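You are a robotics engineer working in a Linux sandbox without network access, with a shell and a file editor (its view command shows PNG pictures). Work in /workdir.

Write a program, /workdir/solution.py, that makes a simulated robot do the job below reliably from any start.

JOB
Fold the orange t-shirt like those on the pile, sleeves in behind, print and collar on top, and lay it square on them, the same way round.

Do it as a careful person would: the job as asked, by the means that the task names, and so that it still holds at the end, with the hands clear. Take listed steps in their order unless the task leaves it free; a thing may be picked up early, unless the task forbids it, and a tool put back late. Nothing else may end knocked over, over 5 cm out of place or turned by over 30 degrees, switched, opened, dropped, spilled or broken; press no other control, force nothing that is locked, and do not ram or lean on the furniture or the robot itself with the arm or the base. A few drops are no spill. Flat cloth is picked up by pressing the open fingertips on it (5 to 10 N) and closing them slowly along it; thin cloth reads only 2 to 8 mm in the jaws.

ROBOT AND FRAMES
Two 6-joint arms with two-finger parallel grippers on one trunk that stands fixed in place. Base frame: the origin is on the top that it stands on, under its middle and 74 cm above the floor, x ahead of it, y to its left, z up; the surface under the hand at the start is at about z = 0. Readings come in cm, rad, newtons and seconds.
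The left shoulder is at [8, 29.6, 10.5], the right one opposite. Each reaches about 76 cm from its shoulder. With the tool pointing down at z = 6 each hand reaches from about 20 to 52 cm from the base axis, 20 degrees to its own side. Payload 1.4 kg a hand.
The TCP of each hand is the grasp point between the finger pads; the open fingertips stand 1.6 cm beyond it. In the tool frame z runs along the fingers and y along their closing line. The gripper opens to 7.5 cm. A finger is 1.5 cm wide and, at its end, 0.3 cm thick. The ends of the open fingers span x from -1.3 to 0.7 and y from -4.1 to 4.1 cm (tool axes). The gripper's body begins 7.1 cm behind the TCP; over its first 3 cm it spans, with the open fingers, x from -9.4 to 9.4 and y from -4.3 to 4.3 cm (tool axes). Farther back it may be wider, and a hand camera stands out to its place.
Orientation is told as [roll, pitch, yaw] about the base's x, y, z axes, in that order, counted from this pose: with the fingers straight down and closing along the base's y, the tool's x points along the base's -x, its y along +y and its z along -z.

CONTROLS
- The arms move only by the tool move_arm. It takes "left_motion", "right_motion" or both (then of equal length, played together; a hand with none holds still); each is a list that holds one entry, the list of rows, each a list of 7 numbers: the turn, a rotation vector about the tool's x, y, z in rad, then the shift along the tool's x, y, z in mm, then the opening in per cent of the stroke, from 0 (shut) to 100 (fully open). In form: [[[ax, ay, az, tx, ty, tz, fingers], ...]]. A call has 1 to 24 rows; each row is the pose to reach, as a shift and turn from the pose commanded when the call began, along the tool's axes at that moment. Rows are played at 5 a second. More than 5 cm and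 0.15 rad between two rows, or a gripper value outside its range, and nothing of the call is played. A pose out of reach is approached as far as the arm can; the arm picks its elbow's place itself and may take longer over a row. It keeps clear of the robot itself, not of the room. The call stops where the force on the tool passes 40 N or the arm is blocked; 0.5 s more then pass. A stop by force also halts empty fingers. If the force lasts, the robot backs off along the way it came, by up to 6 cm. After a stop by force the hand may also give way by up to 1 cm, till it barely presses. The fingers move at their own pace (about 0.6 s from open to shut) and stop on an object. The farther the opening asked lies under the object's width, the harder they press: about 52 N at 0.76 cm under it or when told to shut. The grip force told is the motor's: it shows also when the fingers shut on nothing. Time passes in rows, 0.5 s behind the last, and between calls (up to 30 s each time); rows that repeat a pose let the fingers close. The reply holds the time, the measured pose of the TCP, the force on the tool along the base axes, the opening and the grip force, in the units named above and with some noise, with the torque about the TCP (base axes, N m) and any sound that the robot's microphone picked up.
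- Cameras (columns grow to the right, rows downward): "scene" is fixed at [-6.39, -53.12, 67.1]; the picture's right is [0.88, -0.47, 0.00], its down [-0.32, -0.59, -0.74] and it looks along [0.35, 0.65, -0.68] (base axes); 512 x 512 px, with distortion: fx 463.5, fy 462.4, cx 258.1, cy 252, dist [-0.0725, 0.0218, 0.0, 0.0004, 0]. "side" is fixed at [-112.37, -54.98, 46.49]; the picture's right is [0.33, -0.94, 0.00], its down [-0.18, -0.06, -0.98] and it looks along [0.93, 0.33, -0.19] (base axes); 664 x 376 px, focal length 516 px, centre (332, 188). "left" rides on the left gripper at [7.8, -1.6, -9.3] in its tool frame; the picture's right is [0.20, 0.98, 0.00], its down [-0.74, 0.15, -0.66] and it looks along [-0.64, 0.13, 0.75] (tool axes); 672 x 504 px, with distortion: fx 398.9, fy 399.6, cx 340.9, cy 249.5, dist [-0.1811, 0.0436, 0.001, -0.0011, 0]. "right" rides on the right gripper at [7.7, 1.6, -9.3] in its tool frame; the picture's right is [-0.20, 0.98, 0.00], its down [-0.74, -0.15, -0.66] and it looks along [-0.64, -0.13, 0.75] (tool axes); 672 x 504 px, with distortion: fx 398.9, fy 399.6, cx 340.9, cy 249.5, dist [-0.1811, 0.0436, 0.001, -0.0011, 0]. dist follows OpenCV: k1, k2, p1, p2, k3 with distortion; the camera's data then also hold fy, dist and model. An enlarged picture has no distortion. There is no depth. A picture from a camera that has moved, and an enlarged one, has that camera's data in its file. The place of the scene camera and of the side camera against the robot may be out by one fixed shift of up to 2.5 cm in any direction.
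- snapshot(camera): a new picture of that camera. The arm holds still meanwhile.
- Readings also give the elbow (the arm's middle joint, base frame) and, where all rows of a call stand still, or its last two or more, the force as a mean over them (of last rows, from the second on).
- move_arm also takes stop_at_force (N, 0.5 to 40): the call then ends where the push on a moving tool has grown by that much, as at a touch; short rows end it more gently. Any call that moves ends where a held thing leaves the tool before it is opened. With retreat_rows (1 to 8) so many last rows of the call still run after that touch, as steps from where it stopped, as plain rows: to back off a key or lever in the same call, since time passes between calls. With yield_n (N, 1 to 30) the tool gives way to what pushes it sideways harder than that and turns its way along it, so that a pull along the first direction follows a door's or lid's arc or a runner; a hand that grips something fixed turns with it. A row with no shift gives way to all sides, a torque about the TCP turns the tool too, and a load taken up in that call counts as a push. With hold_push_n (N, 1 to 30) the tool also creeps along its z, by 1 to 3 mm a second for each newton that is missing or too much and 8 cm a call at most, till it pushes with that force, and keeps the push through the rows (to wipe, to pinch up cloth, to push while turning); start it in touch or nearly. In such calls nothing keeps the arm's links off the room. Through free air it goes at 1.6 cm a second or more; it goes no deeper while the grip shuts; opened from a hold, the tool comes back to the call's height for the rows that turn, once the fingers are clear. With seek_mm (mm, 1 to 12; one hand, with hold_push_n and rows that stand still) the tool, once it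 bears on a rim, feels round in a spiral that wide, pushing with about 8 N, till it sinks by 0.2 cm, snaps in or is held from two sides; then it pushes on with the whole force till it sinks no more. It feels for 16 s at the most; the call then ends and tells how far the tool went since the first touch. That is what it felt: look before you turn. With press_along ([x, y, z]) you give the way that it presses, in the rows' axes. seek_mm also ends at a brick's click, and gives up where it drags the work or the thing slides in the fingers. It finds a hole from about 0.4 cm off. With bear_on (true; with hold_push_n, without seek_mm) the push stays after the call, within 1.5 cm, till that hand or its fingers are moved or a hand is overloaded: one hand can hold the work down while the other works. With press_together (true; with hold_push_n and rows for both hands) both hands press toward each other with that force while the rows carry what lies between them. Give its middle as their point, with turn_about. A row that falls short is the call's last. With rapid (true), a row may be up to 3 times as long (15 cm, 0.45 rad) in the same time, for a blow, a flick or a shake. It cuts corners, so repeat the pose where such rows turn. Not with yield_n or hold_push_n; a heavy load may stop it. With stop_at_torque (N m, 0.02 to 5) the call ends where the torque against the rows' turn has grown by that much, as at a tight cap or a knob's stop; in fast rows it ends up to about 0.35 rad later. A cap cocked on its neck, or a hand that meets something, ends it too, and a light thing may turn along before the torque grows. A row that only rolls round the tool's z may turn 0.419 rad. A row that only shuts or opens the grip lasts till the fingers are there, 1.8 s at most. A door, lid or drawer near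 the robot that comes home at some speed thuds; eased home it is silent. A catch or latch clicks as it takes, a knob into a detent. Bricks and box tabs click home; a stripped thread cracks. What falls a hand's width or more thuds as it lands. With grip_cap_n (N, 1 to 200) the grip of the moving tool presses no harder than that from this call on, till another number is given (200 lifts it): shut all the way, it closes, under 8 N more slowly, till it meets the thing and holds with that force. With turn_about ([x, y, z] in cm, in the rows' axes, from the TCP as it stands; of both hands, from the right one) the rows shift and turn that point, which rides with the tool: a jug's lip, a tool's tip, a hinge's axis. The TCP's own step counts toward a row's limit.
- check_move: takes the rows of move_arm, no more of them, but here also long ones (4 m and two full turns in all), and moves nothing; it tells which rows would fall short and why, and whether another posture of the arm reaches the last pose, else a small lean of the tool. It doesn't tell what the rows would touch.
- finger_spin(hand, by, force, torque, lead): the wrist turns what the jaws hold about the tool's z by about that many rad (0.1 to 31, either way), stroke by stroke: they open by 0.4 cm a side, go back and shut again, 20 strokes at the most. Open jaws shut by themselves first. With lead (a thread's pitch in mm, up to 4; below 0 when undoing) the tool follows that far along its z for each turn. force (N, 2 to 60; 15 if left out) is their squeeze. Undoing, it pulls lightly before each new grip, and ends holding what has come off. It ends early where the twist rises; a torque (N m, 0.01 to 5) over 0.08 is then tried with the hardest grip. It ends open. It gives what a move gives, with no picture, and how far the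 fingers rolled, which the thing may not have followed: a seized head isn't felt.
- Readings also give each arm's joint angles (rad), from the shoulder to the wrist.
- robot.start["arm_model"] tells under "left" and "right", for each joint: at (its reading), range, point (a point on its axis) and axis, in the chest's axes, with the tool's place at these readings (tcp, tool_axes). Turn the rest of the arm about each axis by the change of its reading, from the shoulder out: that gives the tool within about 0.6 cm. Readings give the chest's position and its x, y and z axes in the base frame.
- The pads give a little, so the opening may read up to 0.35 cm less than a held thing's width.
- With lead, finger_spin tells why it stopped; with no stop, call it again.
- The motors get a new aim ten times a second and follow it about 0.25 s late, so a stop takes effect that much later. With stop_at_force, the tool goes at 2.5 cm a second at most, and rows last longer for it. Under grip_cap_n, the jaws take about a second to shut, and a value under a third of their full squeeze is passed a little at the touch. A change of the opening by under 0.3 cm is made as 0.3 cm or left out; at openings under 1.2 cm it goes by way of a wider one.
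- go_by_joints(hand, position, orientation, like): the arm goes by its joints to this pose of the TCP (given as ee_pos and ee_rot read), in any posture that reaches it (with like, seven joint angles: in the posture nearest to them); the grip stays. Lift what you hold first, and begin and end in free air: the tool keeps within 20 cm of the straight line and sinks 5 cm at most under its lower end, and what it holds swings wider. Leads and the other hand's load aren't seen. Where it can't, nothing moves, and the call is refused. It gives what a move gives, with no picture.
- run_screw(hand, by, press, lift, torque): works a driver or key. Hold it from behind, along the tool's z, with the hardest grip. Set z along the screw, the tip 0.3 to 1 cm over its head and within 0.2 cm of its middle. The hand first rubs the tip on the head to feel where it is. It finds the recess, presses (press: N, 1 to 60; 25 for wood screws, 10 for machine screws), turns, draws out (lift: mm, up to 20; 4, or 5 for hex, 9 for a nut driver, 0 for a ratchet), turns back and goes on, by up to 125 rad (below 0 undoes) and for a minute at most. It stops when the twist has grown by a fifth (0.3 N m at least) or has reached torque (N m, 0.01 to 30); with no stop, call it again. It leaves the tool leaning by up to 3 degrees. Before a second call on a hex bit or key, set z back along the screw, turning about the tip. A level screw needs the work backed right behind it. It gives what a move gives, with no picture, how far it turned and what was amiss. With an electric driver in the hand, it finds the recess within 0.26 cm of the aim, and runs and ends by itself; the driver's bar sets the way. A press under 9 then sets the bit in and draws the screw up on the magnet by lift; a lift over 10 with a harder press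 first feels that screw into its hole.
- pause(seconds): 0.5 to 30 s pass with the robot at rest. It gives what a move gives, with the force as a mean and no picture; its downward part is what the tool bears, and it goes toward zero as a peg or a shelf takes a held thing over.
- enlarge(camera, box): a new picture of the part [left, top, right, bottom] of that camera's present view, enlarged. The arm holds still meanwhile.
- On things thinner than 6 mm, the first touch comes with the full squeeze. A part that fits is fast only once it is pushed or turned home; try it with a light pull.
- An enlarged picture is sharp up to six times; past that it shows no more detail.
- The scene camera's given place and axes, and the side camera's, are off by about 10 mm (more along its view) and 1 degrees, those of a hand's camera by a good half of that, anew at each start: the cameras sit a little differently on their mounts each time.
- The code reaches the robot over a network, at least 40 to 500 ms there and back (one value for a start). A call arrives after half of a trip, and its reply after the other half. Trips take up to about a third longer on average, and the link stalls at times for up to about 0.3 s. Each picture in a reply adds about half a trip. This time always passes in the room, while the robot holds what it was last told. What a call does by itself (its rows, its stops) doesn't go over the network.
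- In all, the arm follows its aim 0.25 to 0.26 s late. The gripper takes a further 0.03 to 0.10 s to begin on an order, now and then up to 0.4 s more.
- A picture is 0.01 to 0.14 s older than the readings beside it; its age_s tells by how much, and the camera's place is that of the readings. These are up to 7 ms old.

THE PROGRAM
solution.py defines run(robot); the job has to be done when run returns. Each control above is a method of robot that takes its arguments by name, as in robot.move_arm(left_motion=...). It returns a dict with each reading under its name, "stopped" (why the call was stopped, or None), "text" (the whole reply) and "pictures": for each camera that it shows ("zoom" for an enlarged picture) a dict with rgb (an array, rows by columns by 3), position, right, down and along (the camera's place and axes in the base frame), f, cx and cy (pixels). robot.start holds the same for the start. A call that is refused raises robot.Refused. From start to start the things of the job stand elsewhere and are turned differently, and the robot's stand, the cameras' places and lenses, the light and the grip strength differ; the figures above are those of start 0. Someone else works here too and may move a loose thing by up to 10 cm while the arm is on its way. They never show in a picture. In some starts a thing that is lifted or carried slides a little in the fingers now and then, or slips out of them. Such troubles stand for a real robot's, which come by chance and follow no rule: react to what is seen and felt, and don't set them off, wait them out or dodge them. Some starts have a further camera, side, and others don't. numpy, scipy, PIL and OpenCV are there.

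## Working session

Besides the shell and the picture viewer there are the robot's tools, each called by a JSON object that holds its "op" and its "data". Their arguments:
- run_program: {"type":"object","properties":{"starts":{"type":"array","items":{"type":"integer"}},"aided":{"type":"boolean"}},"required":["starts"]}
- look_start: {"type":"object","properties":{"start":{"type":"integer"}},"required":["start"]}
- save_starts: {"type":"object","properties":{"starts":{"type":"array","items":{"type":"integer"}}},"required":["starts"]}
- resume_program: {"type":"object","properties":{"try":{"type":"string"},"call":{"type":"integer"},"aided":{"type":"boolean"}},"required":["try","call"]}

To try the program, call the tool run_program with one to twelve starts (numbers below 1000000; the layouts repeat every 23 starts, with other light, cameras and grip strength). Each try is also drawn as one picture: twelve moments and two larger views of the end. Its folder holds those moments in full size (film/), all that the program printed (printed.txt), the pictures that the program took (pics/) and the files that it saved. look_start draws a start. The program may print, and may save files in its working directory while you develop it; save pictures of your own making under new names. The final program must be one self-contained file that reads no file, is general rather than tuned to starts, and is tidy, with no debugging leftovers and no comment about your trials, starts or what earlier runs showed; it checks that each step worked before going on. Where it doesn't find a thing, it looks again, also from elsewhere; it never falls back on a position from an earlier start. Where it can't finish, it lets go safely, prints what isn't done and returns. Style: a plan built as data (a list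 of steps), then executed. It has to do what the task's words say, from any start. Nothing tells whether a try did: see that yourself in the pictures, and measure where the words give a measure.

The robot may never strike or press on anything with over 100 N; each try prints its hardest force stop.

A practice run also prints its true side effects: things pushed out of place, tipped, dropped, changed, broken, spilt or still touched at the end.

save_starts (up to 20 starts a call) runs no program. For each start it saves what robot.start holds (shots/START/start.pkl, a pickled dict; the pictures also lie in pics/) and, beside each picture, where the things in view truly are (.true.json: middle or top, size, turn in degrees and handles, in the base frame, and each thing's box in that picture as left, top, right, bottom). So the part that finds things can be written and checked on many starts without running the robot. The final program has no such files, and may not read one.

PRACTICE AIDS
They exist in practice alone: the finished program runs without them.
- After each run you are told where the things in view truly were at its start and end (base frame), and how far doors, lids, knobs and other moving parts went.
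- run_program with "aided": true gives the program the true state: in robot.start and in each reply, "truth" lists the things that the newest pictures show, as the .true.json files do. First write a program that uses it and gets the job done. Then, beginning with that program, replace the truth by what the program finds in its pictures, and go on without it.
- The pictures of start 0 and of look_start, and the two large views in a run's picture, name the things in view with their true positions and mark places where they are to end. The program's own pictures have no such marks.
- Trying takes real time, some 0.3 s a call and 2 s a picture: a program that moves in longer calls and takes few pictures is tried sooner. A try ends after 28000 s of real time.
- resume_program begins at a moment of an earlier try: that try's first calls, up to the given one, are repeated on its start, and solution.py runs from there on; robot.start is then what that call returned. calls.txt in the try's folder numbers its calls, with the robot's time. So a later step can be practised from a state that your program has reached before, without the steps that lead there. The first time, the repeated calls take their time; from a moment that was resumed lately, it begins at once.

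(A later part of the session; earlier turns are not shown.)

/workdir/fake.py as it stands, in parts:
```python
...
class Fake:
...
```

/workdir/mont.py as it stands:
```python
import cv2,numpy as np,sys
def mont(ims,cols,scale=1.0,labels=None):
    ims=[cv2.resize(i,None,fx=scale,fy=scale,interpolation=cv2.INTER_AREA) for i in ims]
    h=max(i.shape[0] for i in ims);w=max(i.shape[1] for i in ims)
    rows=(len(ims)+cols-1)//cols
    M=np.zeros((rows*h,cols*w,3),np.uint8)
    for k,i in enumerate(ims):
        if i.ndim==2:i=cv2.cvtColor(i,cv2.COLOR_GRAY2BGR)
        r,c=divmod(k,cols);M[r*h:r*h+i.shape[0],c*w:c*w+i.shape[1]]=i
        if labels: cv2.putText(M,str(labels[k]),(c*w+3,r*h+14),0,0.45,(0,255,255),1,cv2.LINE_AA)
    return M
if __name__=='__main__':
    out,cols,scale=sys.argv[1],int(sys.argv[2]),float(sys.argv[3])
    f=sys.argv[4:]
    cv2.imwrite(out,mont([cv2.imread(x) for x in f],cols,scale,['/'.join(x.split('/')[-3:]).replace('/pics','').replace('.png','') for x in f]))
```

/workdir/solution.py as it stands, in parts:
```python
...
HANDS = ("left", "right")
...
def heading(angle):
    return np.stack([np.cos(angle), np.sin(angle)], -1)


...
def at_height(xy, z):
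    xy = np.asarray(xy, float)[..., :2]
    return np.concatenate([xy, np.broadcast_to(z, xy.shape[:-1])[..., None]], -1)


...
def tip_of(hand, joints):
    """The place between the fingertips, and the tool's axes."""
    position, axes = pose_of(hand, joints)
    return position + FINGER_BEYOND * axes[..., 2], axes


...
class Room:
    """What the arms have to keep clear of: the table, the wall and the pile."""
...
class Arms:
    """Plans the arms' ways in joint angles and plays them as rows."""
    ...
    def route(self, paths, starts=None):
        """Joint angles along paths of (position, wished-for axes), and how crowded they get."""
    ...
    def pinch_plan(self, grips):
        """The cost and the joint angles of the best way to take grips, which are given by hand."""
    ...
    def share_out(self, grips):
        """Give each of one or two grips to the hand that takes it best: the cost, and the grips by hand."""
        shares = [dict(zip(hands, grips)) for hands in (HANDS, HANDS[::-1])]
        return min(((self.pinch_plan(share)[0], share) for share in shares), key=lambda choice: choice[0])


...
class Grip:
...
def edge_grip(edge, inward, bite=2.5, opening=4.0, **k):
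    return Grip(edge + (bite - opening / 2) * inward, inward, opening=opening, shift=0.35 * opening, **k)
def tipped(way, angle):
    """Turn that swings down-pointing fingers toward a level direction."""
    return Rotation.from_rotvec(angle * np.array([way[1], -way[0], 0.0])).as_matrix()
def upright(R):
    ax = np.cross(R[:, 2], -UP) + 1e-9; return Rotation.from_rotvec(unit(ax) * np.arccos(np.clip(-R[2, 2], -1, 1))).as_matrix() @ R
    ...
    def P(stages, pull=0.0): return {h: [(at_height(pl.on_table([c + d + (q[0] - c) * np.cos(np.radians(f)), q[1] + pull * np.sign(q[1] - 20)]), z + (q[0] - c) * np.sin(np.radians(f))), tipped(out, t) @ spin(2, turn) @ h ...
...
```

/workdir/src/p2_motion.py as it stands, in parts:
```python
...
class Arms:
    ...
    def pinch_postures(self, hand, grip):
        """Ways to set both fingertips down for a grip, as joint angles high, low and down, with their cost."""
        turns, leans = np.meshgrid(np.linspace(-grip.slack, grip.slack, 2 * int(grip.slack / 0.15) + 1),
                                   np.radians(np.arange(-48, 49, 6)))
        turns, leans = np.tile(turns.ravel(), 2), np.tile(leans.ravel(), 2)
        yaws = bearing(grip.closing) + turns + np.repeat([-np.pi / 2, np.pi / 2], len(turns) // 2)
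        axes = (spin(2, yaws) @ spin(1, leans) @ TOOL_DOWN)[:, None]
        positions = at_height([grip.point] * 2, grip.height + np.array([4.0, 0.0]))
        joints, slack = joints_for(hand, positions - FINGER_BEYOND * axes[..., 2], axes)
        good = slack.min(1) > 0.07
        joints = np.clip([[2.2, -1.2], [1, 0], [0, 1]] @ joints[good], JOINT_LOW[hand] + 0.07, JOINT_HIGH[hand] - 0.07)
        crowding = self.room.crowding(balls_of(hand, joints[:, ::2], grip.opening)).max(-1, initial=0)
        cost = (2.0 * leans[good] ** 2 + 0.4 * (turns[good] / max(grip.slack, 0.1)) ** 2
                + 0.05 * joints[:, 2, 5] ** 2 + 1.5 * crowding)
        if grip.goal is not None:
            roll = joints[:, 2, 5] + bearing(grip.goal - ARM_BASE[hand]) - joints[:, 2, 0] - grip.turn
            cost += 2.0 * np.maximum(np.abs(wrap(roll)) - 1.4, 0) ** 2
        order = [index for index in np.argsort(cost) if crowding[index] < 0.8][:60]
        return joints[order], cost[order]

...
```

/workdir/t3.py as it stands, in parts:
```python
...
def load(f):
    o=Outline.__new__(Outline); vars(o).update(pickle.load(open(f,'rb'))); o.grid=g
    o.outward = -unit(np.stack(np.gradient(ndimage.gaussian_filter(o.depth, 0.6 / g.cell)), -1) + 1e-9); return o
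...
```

View /workdir/v/a.png

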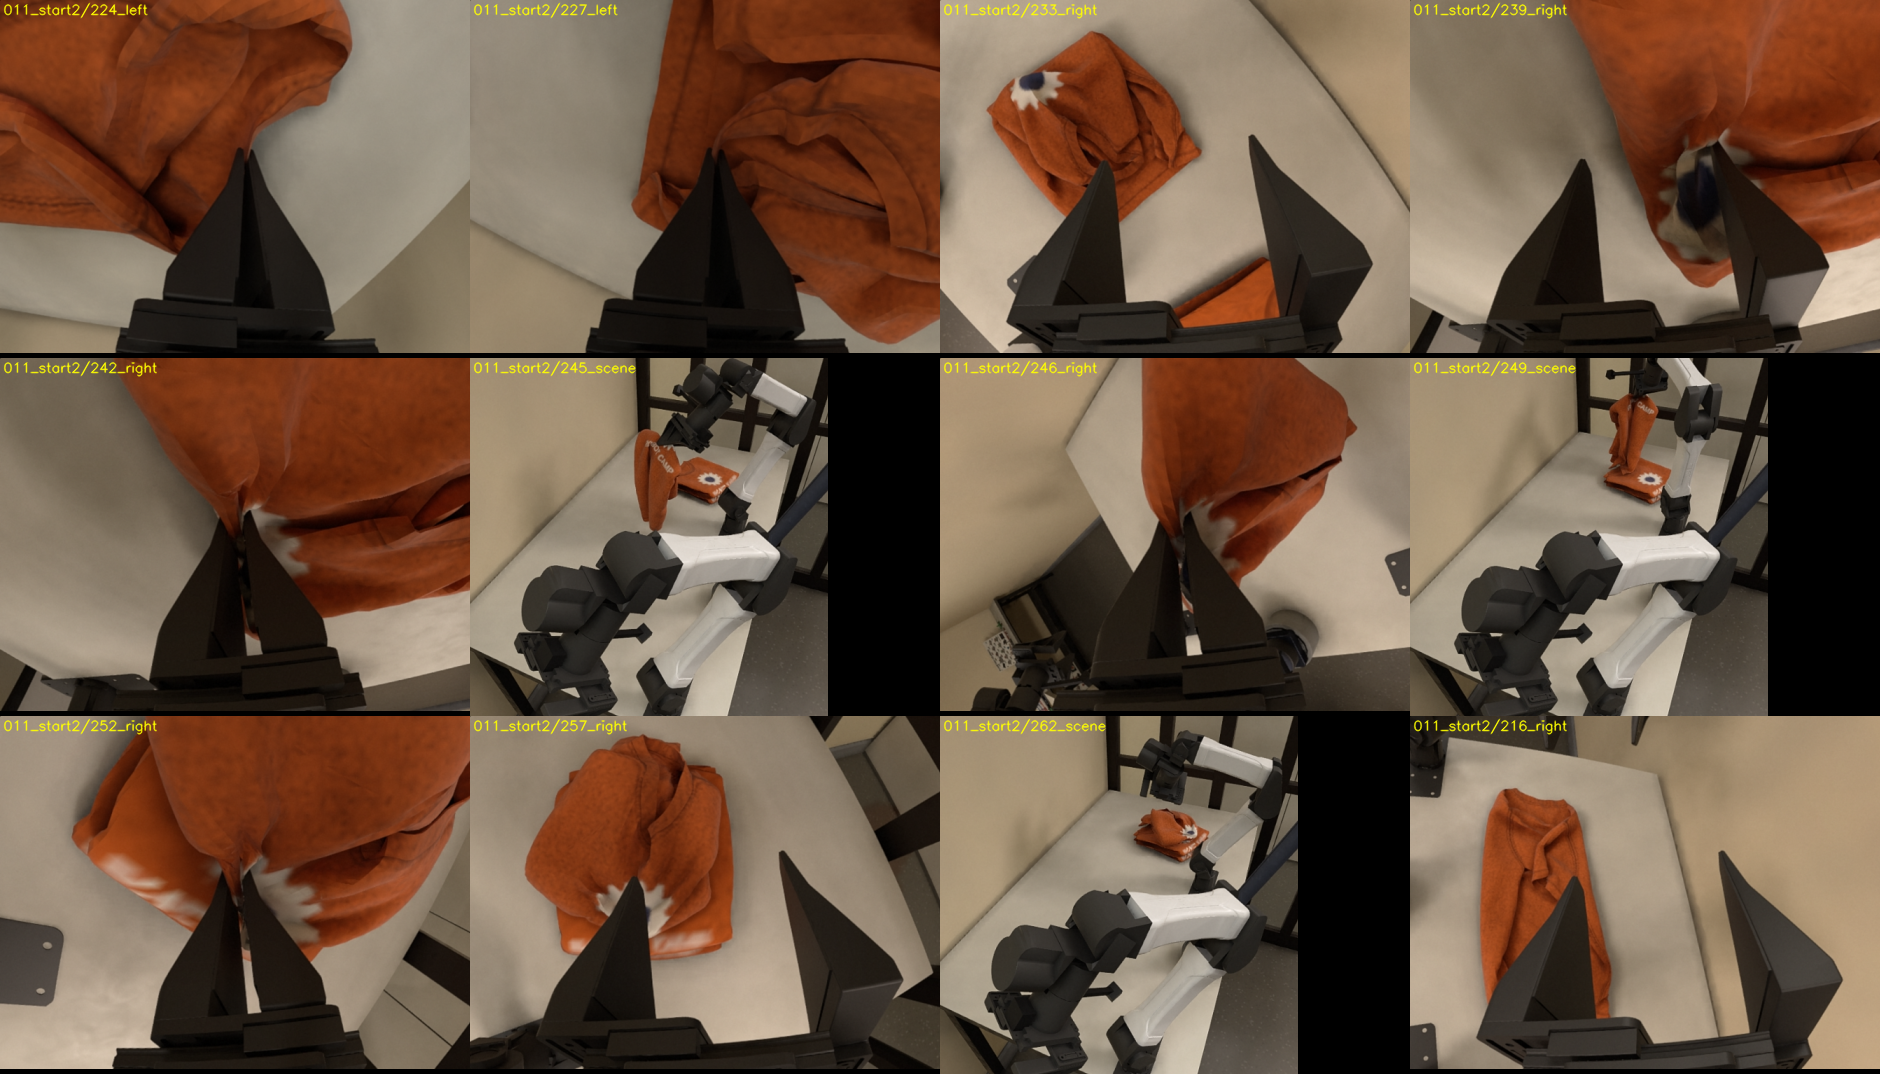

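```bash
cd /workdir && cat > t4.py <<'E'
from solution import *
import fake
rb=fake.Fake(2); room=Room(); arms=Arms(rb,room); arms.opening=dict.fromkeys(HANDS,0.0)
t0=time.time()
for c in ((27,0),(33,0),(38,0),(30,-8),(30,8)):
    row=[]
    for deg in (0,30,45,60,90,120,135,150,180):
        d=heading(np.radians(deg)); n=np.array([d[1],-d[0]]); c=np.array(c,float)
        G=[edge_grip(c-23*d+sg*8*n,d,2.5,slack=0.45) for sg in (-1,1)]
        cost,g=arms.share_out(G)
        if not np.isfinite(cost): row.append('   --    '); continue
        _,w=arms.pinch_plan(g); P={}
        for h in HANDS:
            p,R=tip_of(h,w[h][2]); R=upright(R)
            P[h]=[(at_height(p[:2]+22*(1-np.cos(a))*d,2+12*np.sin(a)),tipped(-d,0.6*min(a/2.2,1))@R) for a in np.linspace(0,np.pi,5)[1:]]
        try: ways,cr=arms.route(P,{h:w[h][2] for h in HANDS})
        except Failure: cr=99
        row.append('%4.1f/%4.1f'%(cost,cr))
    print(c,*row)
print(time.time()-t0)
E
python3 t4.py; python3 - <<'E'
import json
for s in range(23):
    T=json.load(open(f'/workdir/shots/{s}/pics/000_scene.true.json'))['things']
    print(s,[(t['middle'][:2],t.get('turn',t.get('yaw_deg',t.get('yaw')))) for t in T][:2],end=' | ')
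E
```

```text
[27.  0.]  3.4/ 0.8    --      2.9/ 0.1  1.2/ 0.0    --        --        --      1.4/ 2.4  0.9/ 2.6
[33.  0.]  1.4/ 0.0  1.2/ 0.0    --      1.1/ 0.0    --        --        --        --      1.4/ 0.0
[38.  0.]  0.8/ 0.0  0.9/ 0.0  1.1/ 0.0  1.0/ 0.0    --        --        --        --        --    
[30. -8.]    --        --      1.6/ 0.0    --        --        --        --        --      1.1/ 0.3
[30.  8.]    --        --        --        --      1.9/ 0.2  4.1/ 0.4    --      1.4/ 0.1  1.1/ 0.0
3.656935453414917Traceback (most recent call last):
  File "<stdin>", line 4, in <module>
KeyError: 'middle'
```

```bash
cd /workdir && sed -i 's/np.arange(-48, 49, 6)/np.arange(-48, 49, 8)/; s/if crowding\[index\] < 0.8\]\[:60\]/if crowding[index] < 0.8]/; s/2 \* int(grip.slack \/ 0.15) + 1)/5)/' src/p2_motion.py && cat src/p[1-9]*.py src/dev.py src/e5.py > solution.py && python3 t4.py; sed -i 's/edge_grip(c-23\*d+sg\*8\*n,d,2.5,slack=0.45)/edge_grip(c-22*d+sg*10.5*n,-sg*n,3.0,slack=0.45)/' t4.py; python3 t4.py; python3 - <<'E'
import json
for s in range(23):
    T=json.load(open(f'/workdir/shots/{s}/pics/000_scene.true.json'))['things']
    if s==0: print(T[1])
    print(s,[[v for k,v in t.items() if k in('center','centre','pos','position','yaw_deg','turn_deg','yaw')] for t in T][:2],end=' | ')
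E
```

```text
[27.  0.]  3.4/ 0.8    --      2.8/ 0.1  1.4/ 0.0    --        --        --      1.4/ 2.4  0.9/ 2.6
[33.  0.]  1.2/ 0.0  1.4/ 0.0    --      1.1/ 0.0    --        --        --        --      1.5/ 3.3
[38.  0.]  0.8/ 0.0  0.9/ 0.0  1.1/ 0.0  1.0/ 0.0    --        --        --        --        --    
[30. -8.]    --        --      1.8/ 0.0    --        --        --        --        --      1.1/ 0.3
[30.  8.]    --        --        --      2.0/ 0.0  1.8/ 0.0    --        --      1.5/ 0.1  1.1/ 0.0
2.8108675479888916
[27.  0.]  0.5/ 0.0    --      1.0/ 0.0  0.8/ 0.0  1.5/ 0.0    --      0.7/ 0.0  0.7/ 3.9  0.3/ 0.0
[33.  0.]  0.3/ 0.0  0.5/ 0.0  0.2/ 0.0  0.5/ 0.0  1.0/ 0.1    --        --        --      0.7/ 0.0
[38.  0.]  0.2/ 0.0  0.2/ 0.0  0.1/ 0.0  0.4/ 0.0  1.1/ 0.4    --        --        --      1.3/ 0.0
[30. -8.]  1.4/ 0.0    --      0.9/ 0.0    --        --        --        --        --      0.6/ 0.0
[30.  8.]  1.4/ 0.0  0.8/ 0.0  2.0/ 0.0  0.1/ 0.2  0.6/ 0.0  0.7/ 0.0  0.7/ 0.0  0.4/ 0.1  0.6/ 0.0
4.419854164123535
{'name': 'folded orange t-shirt', 'centre': [40.2, -42.7, 3.1], 'size': [21.5, 24.4, 2.1], 'yaw': -52.0, 'tilt': 0, 'foot_top_z': [2.1, 4.1], 'box': [411, 337, 524, 501]}
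0 [[[16.4, -9.9, 2.6]], [[40.2, -42.7, 3.1], -52.0]] | 1 [[[23.8, 13.0, 2.6]]] | 2 [[[19.9, -1.0, 2.6]], [[23.3, -51.9, 3.1], -107.0]] | 3 [[[18.9, -8.0, 2.6]], [[42.2, -31.5, 3.1], -37.0]] | 4 [[[12.8, 2.8, 2.6]], [[27.2, -49.5, 3.1], -86.0]] | 5 [[[20.6, -12.6, 2.6]], [[44.2, -28.5, 3.1], -63.0]] | 6 [[[17.8, -8.1, 2.6]], [[51.2, -37.1, 3.1], -17.0]] | 7 [[[15.7, -5.8, 2.6]], [[48.1, -40.4, 3.1], -53.0]] | 8 [[[17.3, -5.6, 2.6]], [[40.8, -43.7, 3.1], -51.0]] | 9 [[[16.2, -4.9, 2.6]], [[50.5, -45.1, 3.1], -28.0]] | 10 [[[21.9, 6.8, 2.6]], [[29.3, -27.9, 3.1], -109.0]] | 11 [[[19.4, -8.3, 2.6]], [[46.7, -26.1, 3.1], -59.0]] | 12 [[[22.9, 15.1, 2.6]]] | 13 [[[23.3, 4.4, 2.6]], [[28.7, -25.3, 3.1], -63.0]] | 14 [[[19.1, -10.0, 2.6]], [[40.6, -37.4, 3.1], -64.0]] | 15 [[[21.3, 4.1, 2.6]], [[28.9, -42.5, 3.1], -102.0]] | 16 [[[18.2, -6.1, 2.6]], [[42.3, -42.5, 3.1], -31.0]] | 17 [[[19.1, -13.9, 2.6]], [[52.3, -37.1, 3.1], -30.0]] | 18 [[[20.2, -7.0, 2.6]], [[40.6, -39.7, 3.1], -18.0]] | 19 [[[19.6, -1.5, 2.6]], [[26.3, -36.9, 3.1], -84.0]] | 20 [[[17.4, -6.0, 2.6]], [[48.8, -43.2, 3.1], -65.0]] | 21 [[[21.0, 18.4, 2.6]]] | 22 [[[21.9, -9.3, 2.6]], [[39.1, -35.3, 3.1], -43.0]] | 
```

```bash
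cd /workdir && grep -n "look1" runs/012_start2/dev.txt | cut -c1-70; head -3 runs/012_start2/calls.txt; sed -n '155,166p' runs/012_start2/calls.txt; tail -1 runs/012_start2/calls.txt; P=runs/012_start2/pics; ls $P/*.png | sed 's/.*\///' | tr '\n' ' '; python3 mont.py v/a.png 4 0.6 $(ls $P/*.png | sed -n '3,6p;10,11p;16,19p' | head -12)
```

```text
32:#27 look1 move real=181 t=225.0 L10(38.9,3.3,38.3) e(0.5,-0.3,-0.2)
33:#28 look1 paus real=182 t=226.3 
34:#29 look1 snap real=183 
35:#30 look1 snap real=184 
36:#31 look1 move real=185 t=229.4 L5(41.9,14.1,33.2) e(0.3,-0.2,-0.6)
37:#32 look1 paus real=186 t=230.8 
38:#33 look1 snap real=186 
39:#34 look1 snap real=187 
1 1.6 s pause
2 1.9 s snapshot
3 2.2 s snapshot
155 219.0 s snapshot
156 220.3 s move_arm
157 221.9 s move_arm
158 225.0 s move_arm
159 226.3 s pause
160 226.7 s snapshot
161 227.1 s snapshot
162 229.4 s move_arm
163 230.8 s pause
164 231.0 s snapshot
165 231.4 s snapshot
166 235.1 s move_arm
195 275.4 s snapshot
163_left.png 164_right.png 170_right.png 171_left.png 174_right.png 175_left.png 179_scene.png 180_side.png 183_scene.png 185_left.png 186_right.png 191_left.png 192_right.png 196_left.png 197_right.png 204_left.png 207_left.png 209_left.png 215_left.png 216_right.png 219_left.png 220_right.png 227_right.png 230_right.png 
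```

View /workdir/v/a.png

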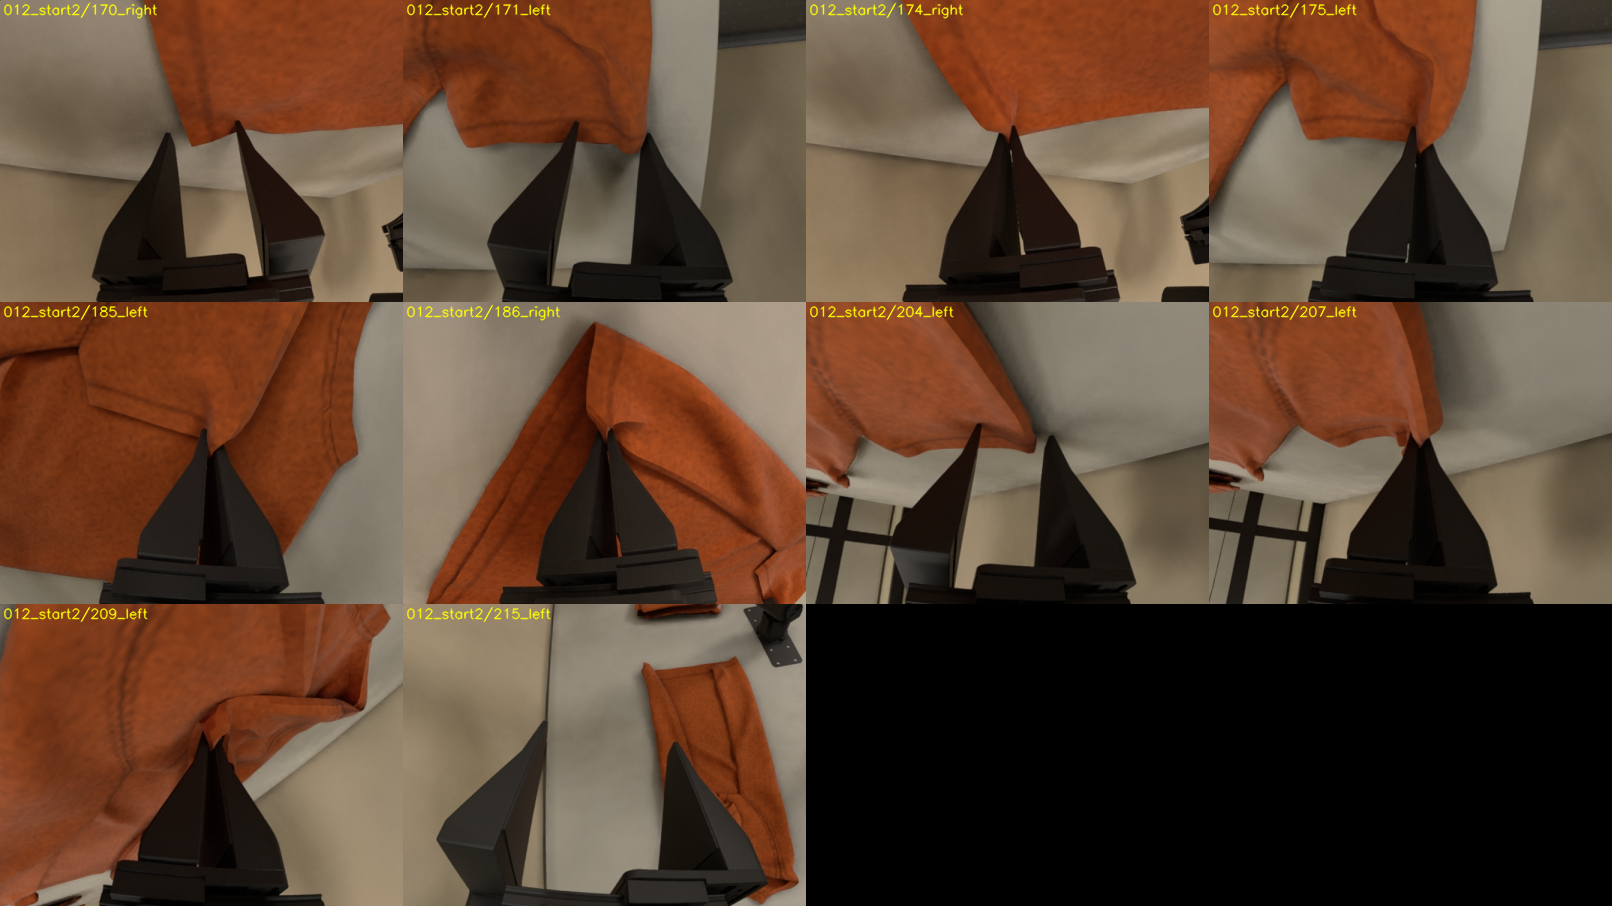

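```bash
cd /workdir; ls; ls src runs; wc -l src/*
```

```text
an1.py
cache
cal0.py
dry.py
fake.py
k0.py
k1.py
lg.py
mont.py
outl.py
pics
probe_samples.pkl
runs
sfm1.py
sfm2.py
sfm3.py
sfm4.py
sfm5.py
shots
solution.py
src
start0
t1.py
t2.py
t3.py
t4.py
tl.py
tr.py
tv.py
v
runs:
003_start24
004_start0
005_start2
006_start25
006_start48
006_start71
006_start94
007_start117
007_start140
007_start163
007_start186
007_start2
007_start209
007_start232
007_start25
007_start255
007_start48
007_start71
007_start94
008_start0
008_start1
008_start11
008_start130
008_start2
008_start2302
008_start2304
008_start27
008_start5
008_start61
008_start88
008_start96
009_start0
009_start1
009_start11
009_start130
009_start2
009_start27
009_start48
009_start5
009_start61
009_start71
009_start88
009_start96
010_start2
011_start2
012_start2

src:
base0.py
dev.py
e1.py
e2.py
e3.py
e4.py
e5.py
kin0.py
old_p3.py
p1_body.py
p2_motion.py
p3_pictures.py
p4_survey.py
p5_eyes.py
p6_shape.py
    72 src/base0.py
    74 src/dev.py
    22 src/e1.py
    49 src/e2.py
    95 src/e3.py
   147 src/e4.py
   104 src/e5.py
    78 src/kin0.py
    74 src/old_p3.py
   156 src/p1_body.py
   334 src/p2_motion.py
   115 src/p3_pictures.py
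   135 src/p4_survey.py
   278 src/p5_eyes.py
    77 src/p6_shape.py
  1810 total
```

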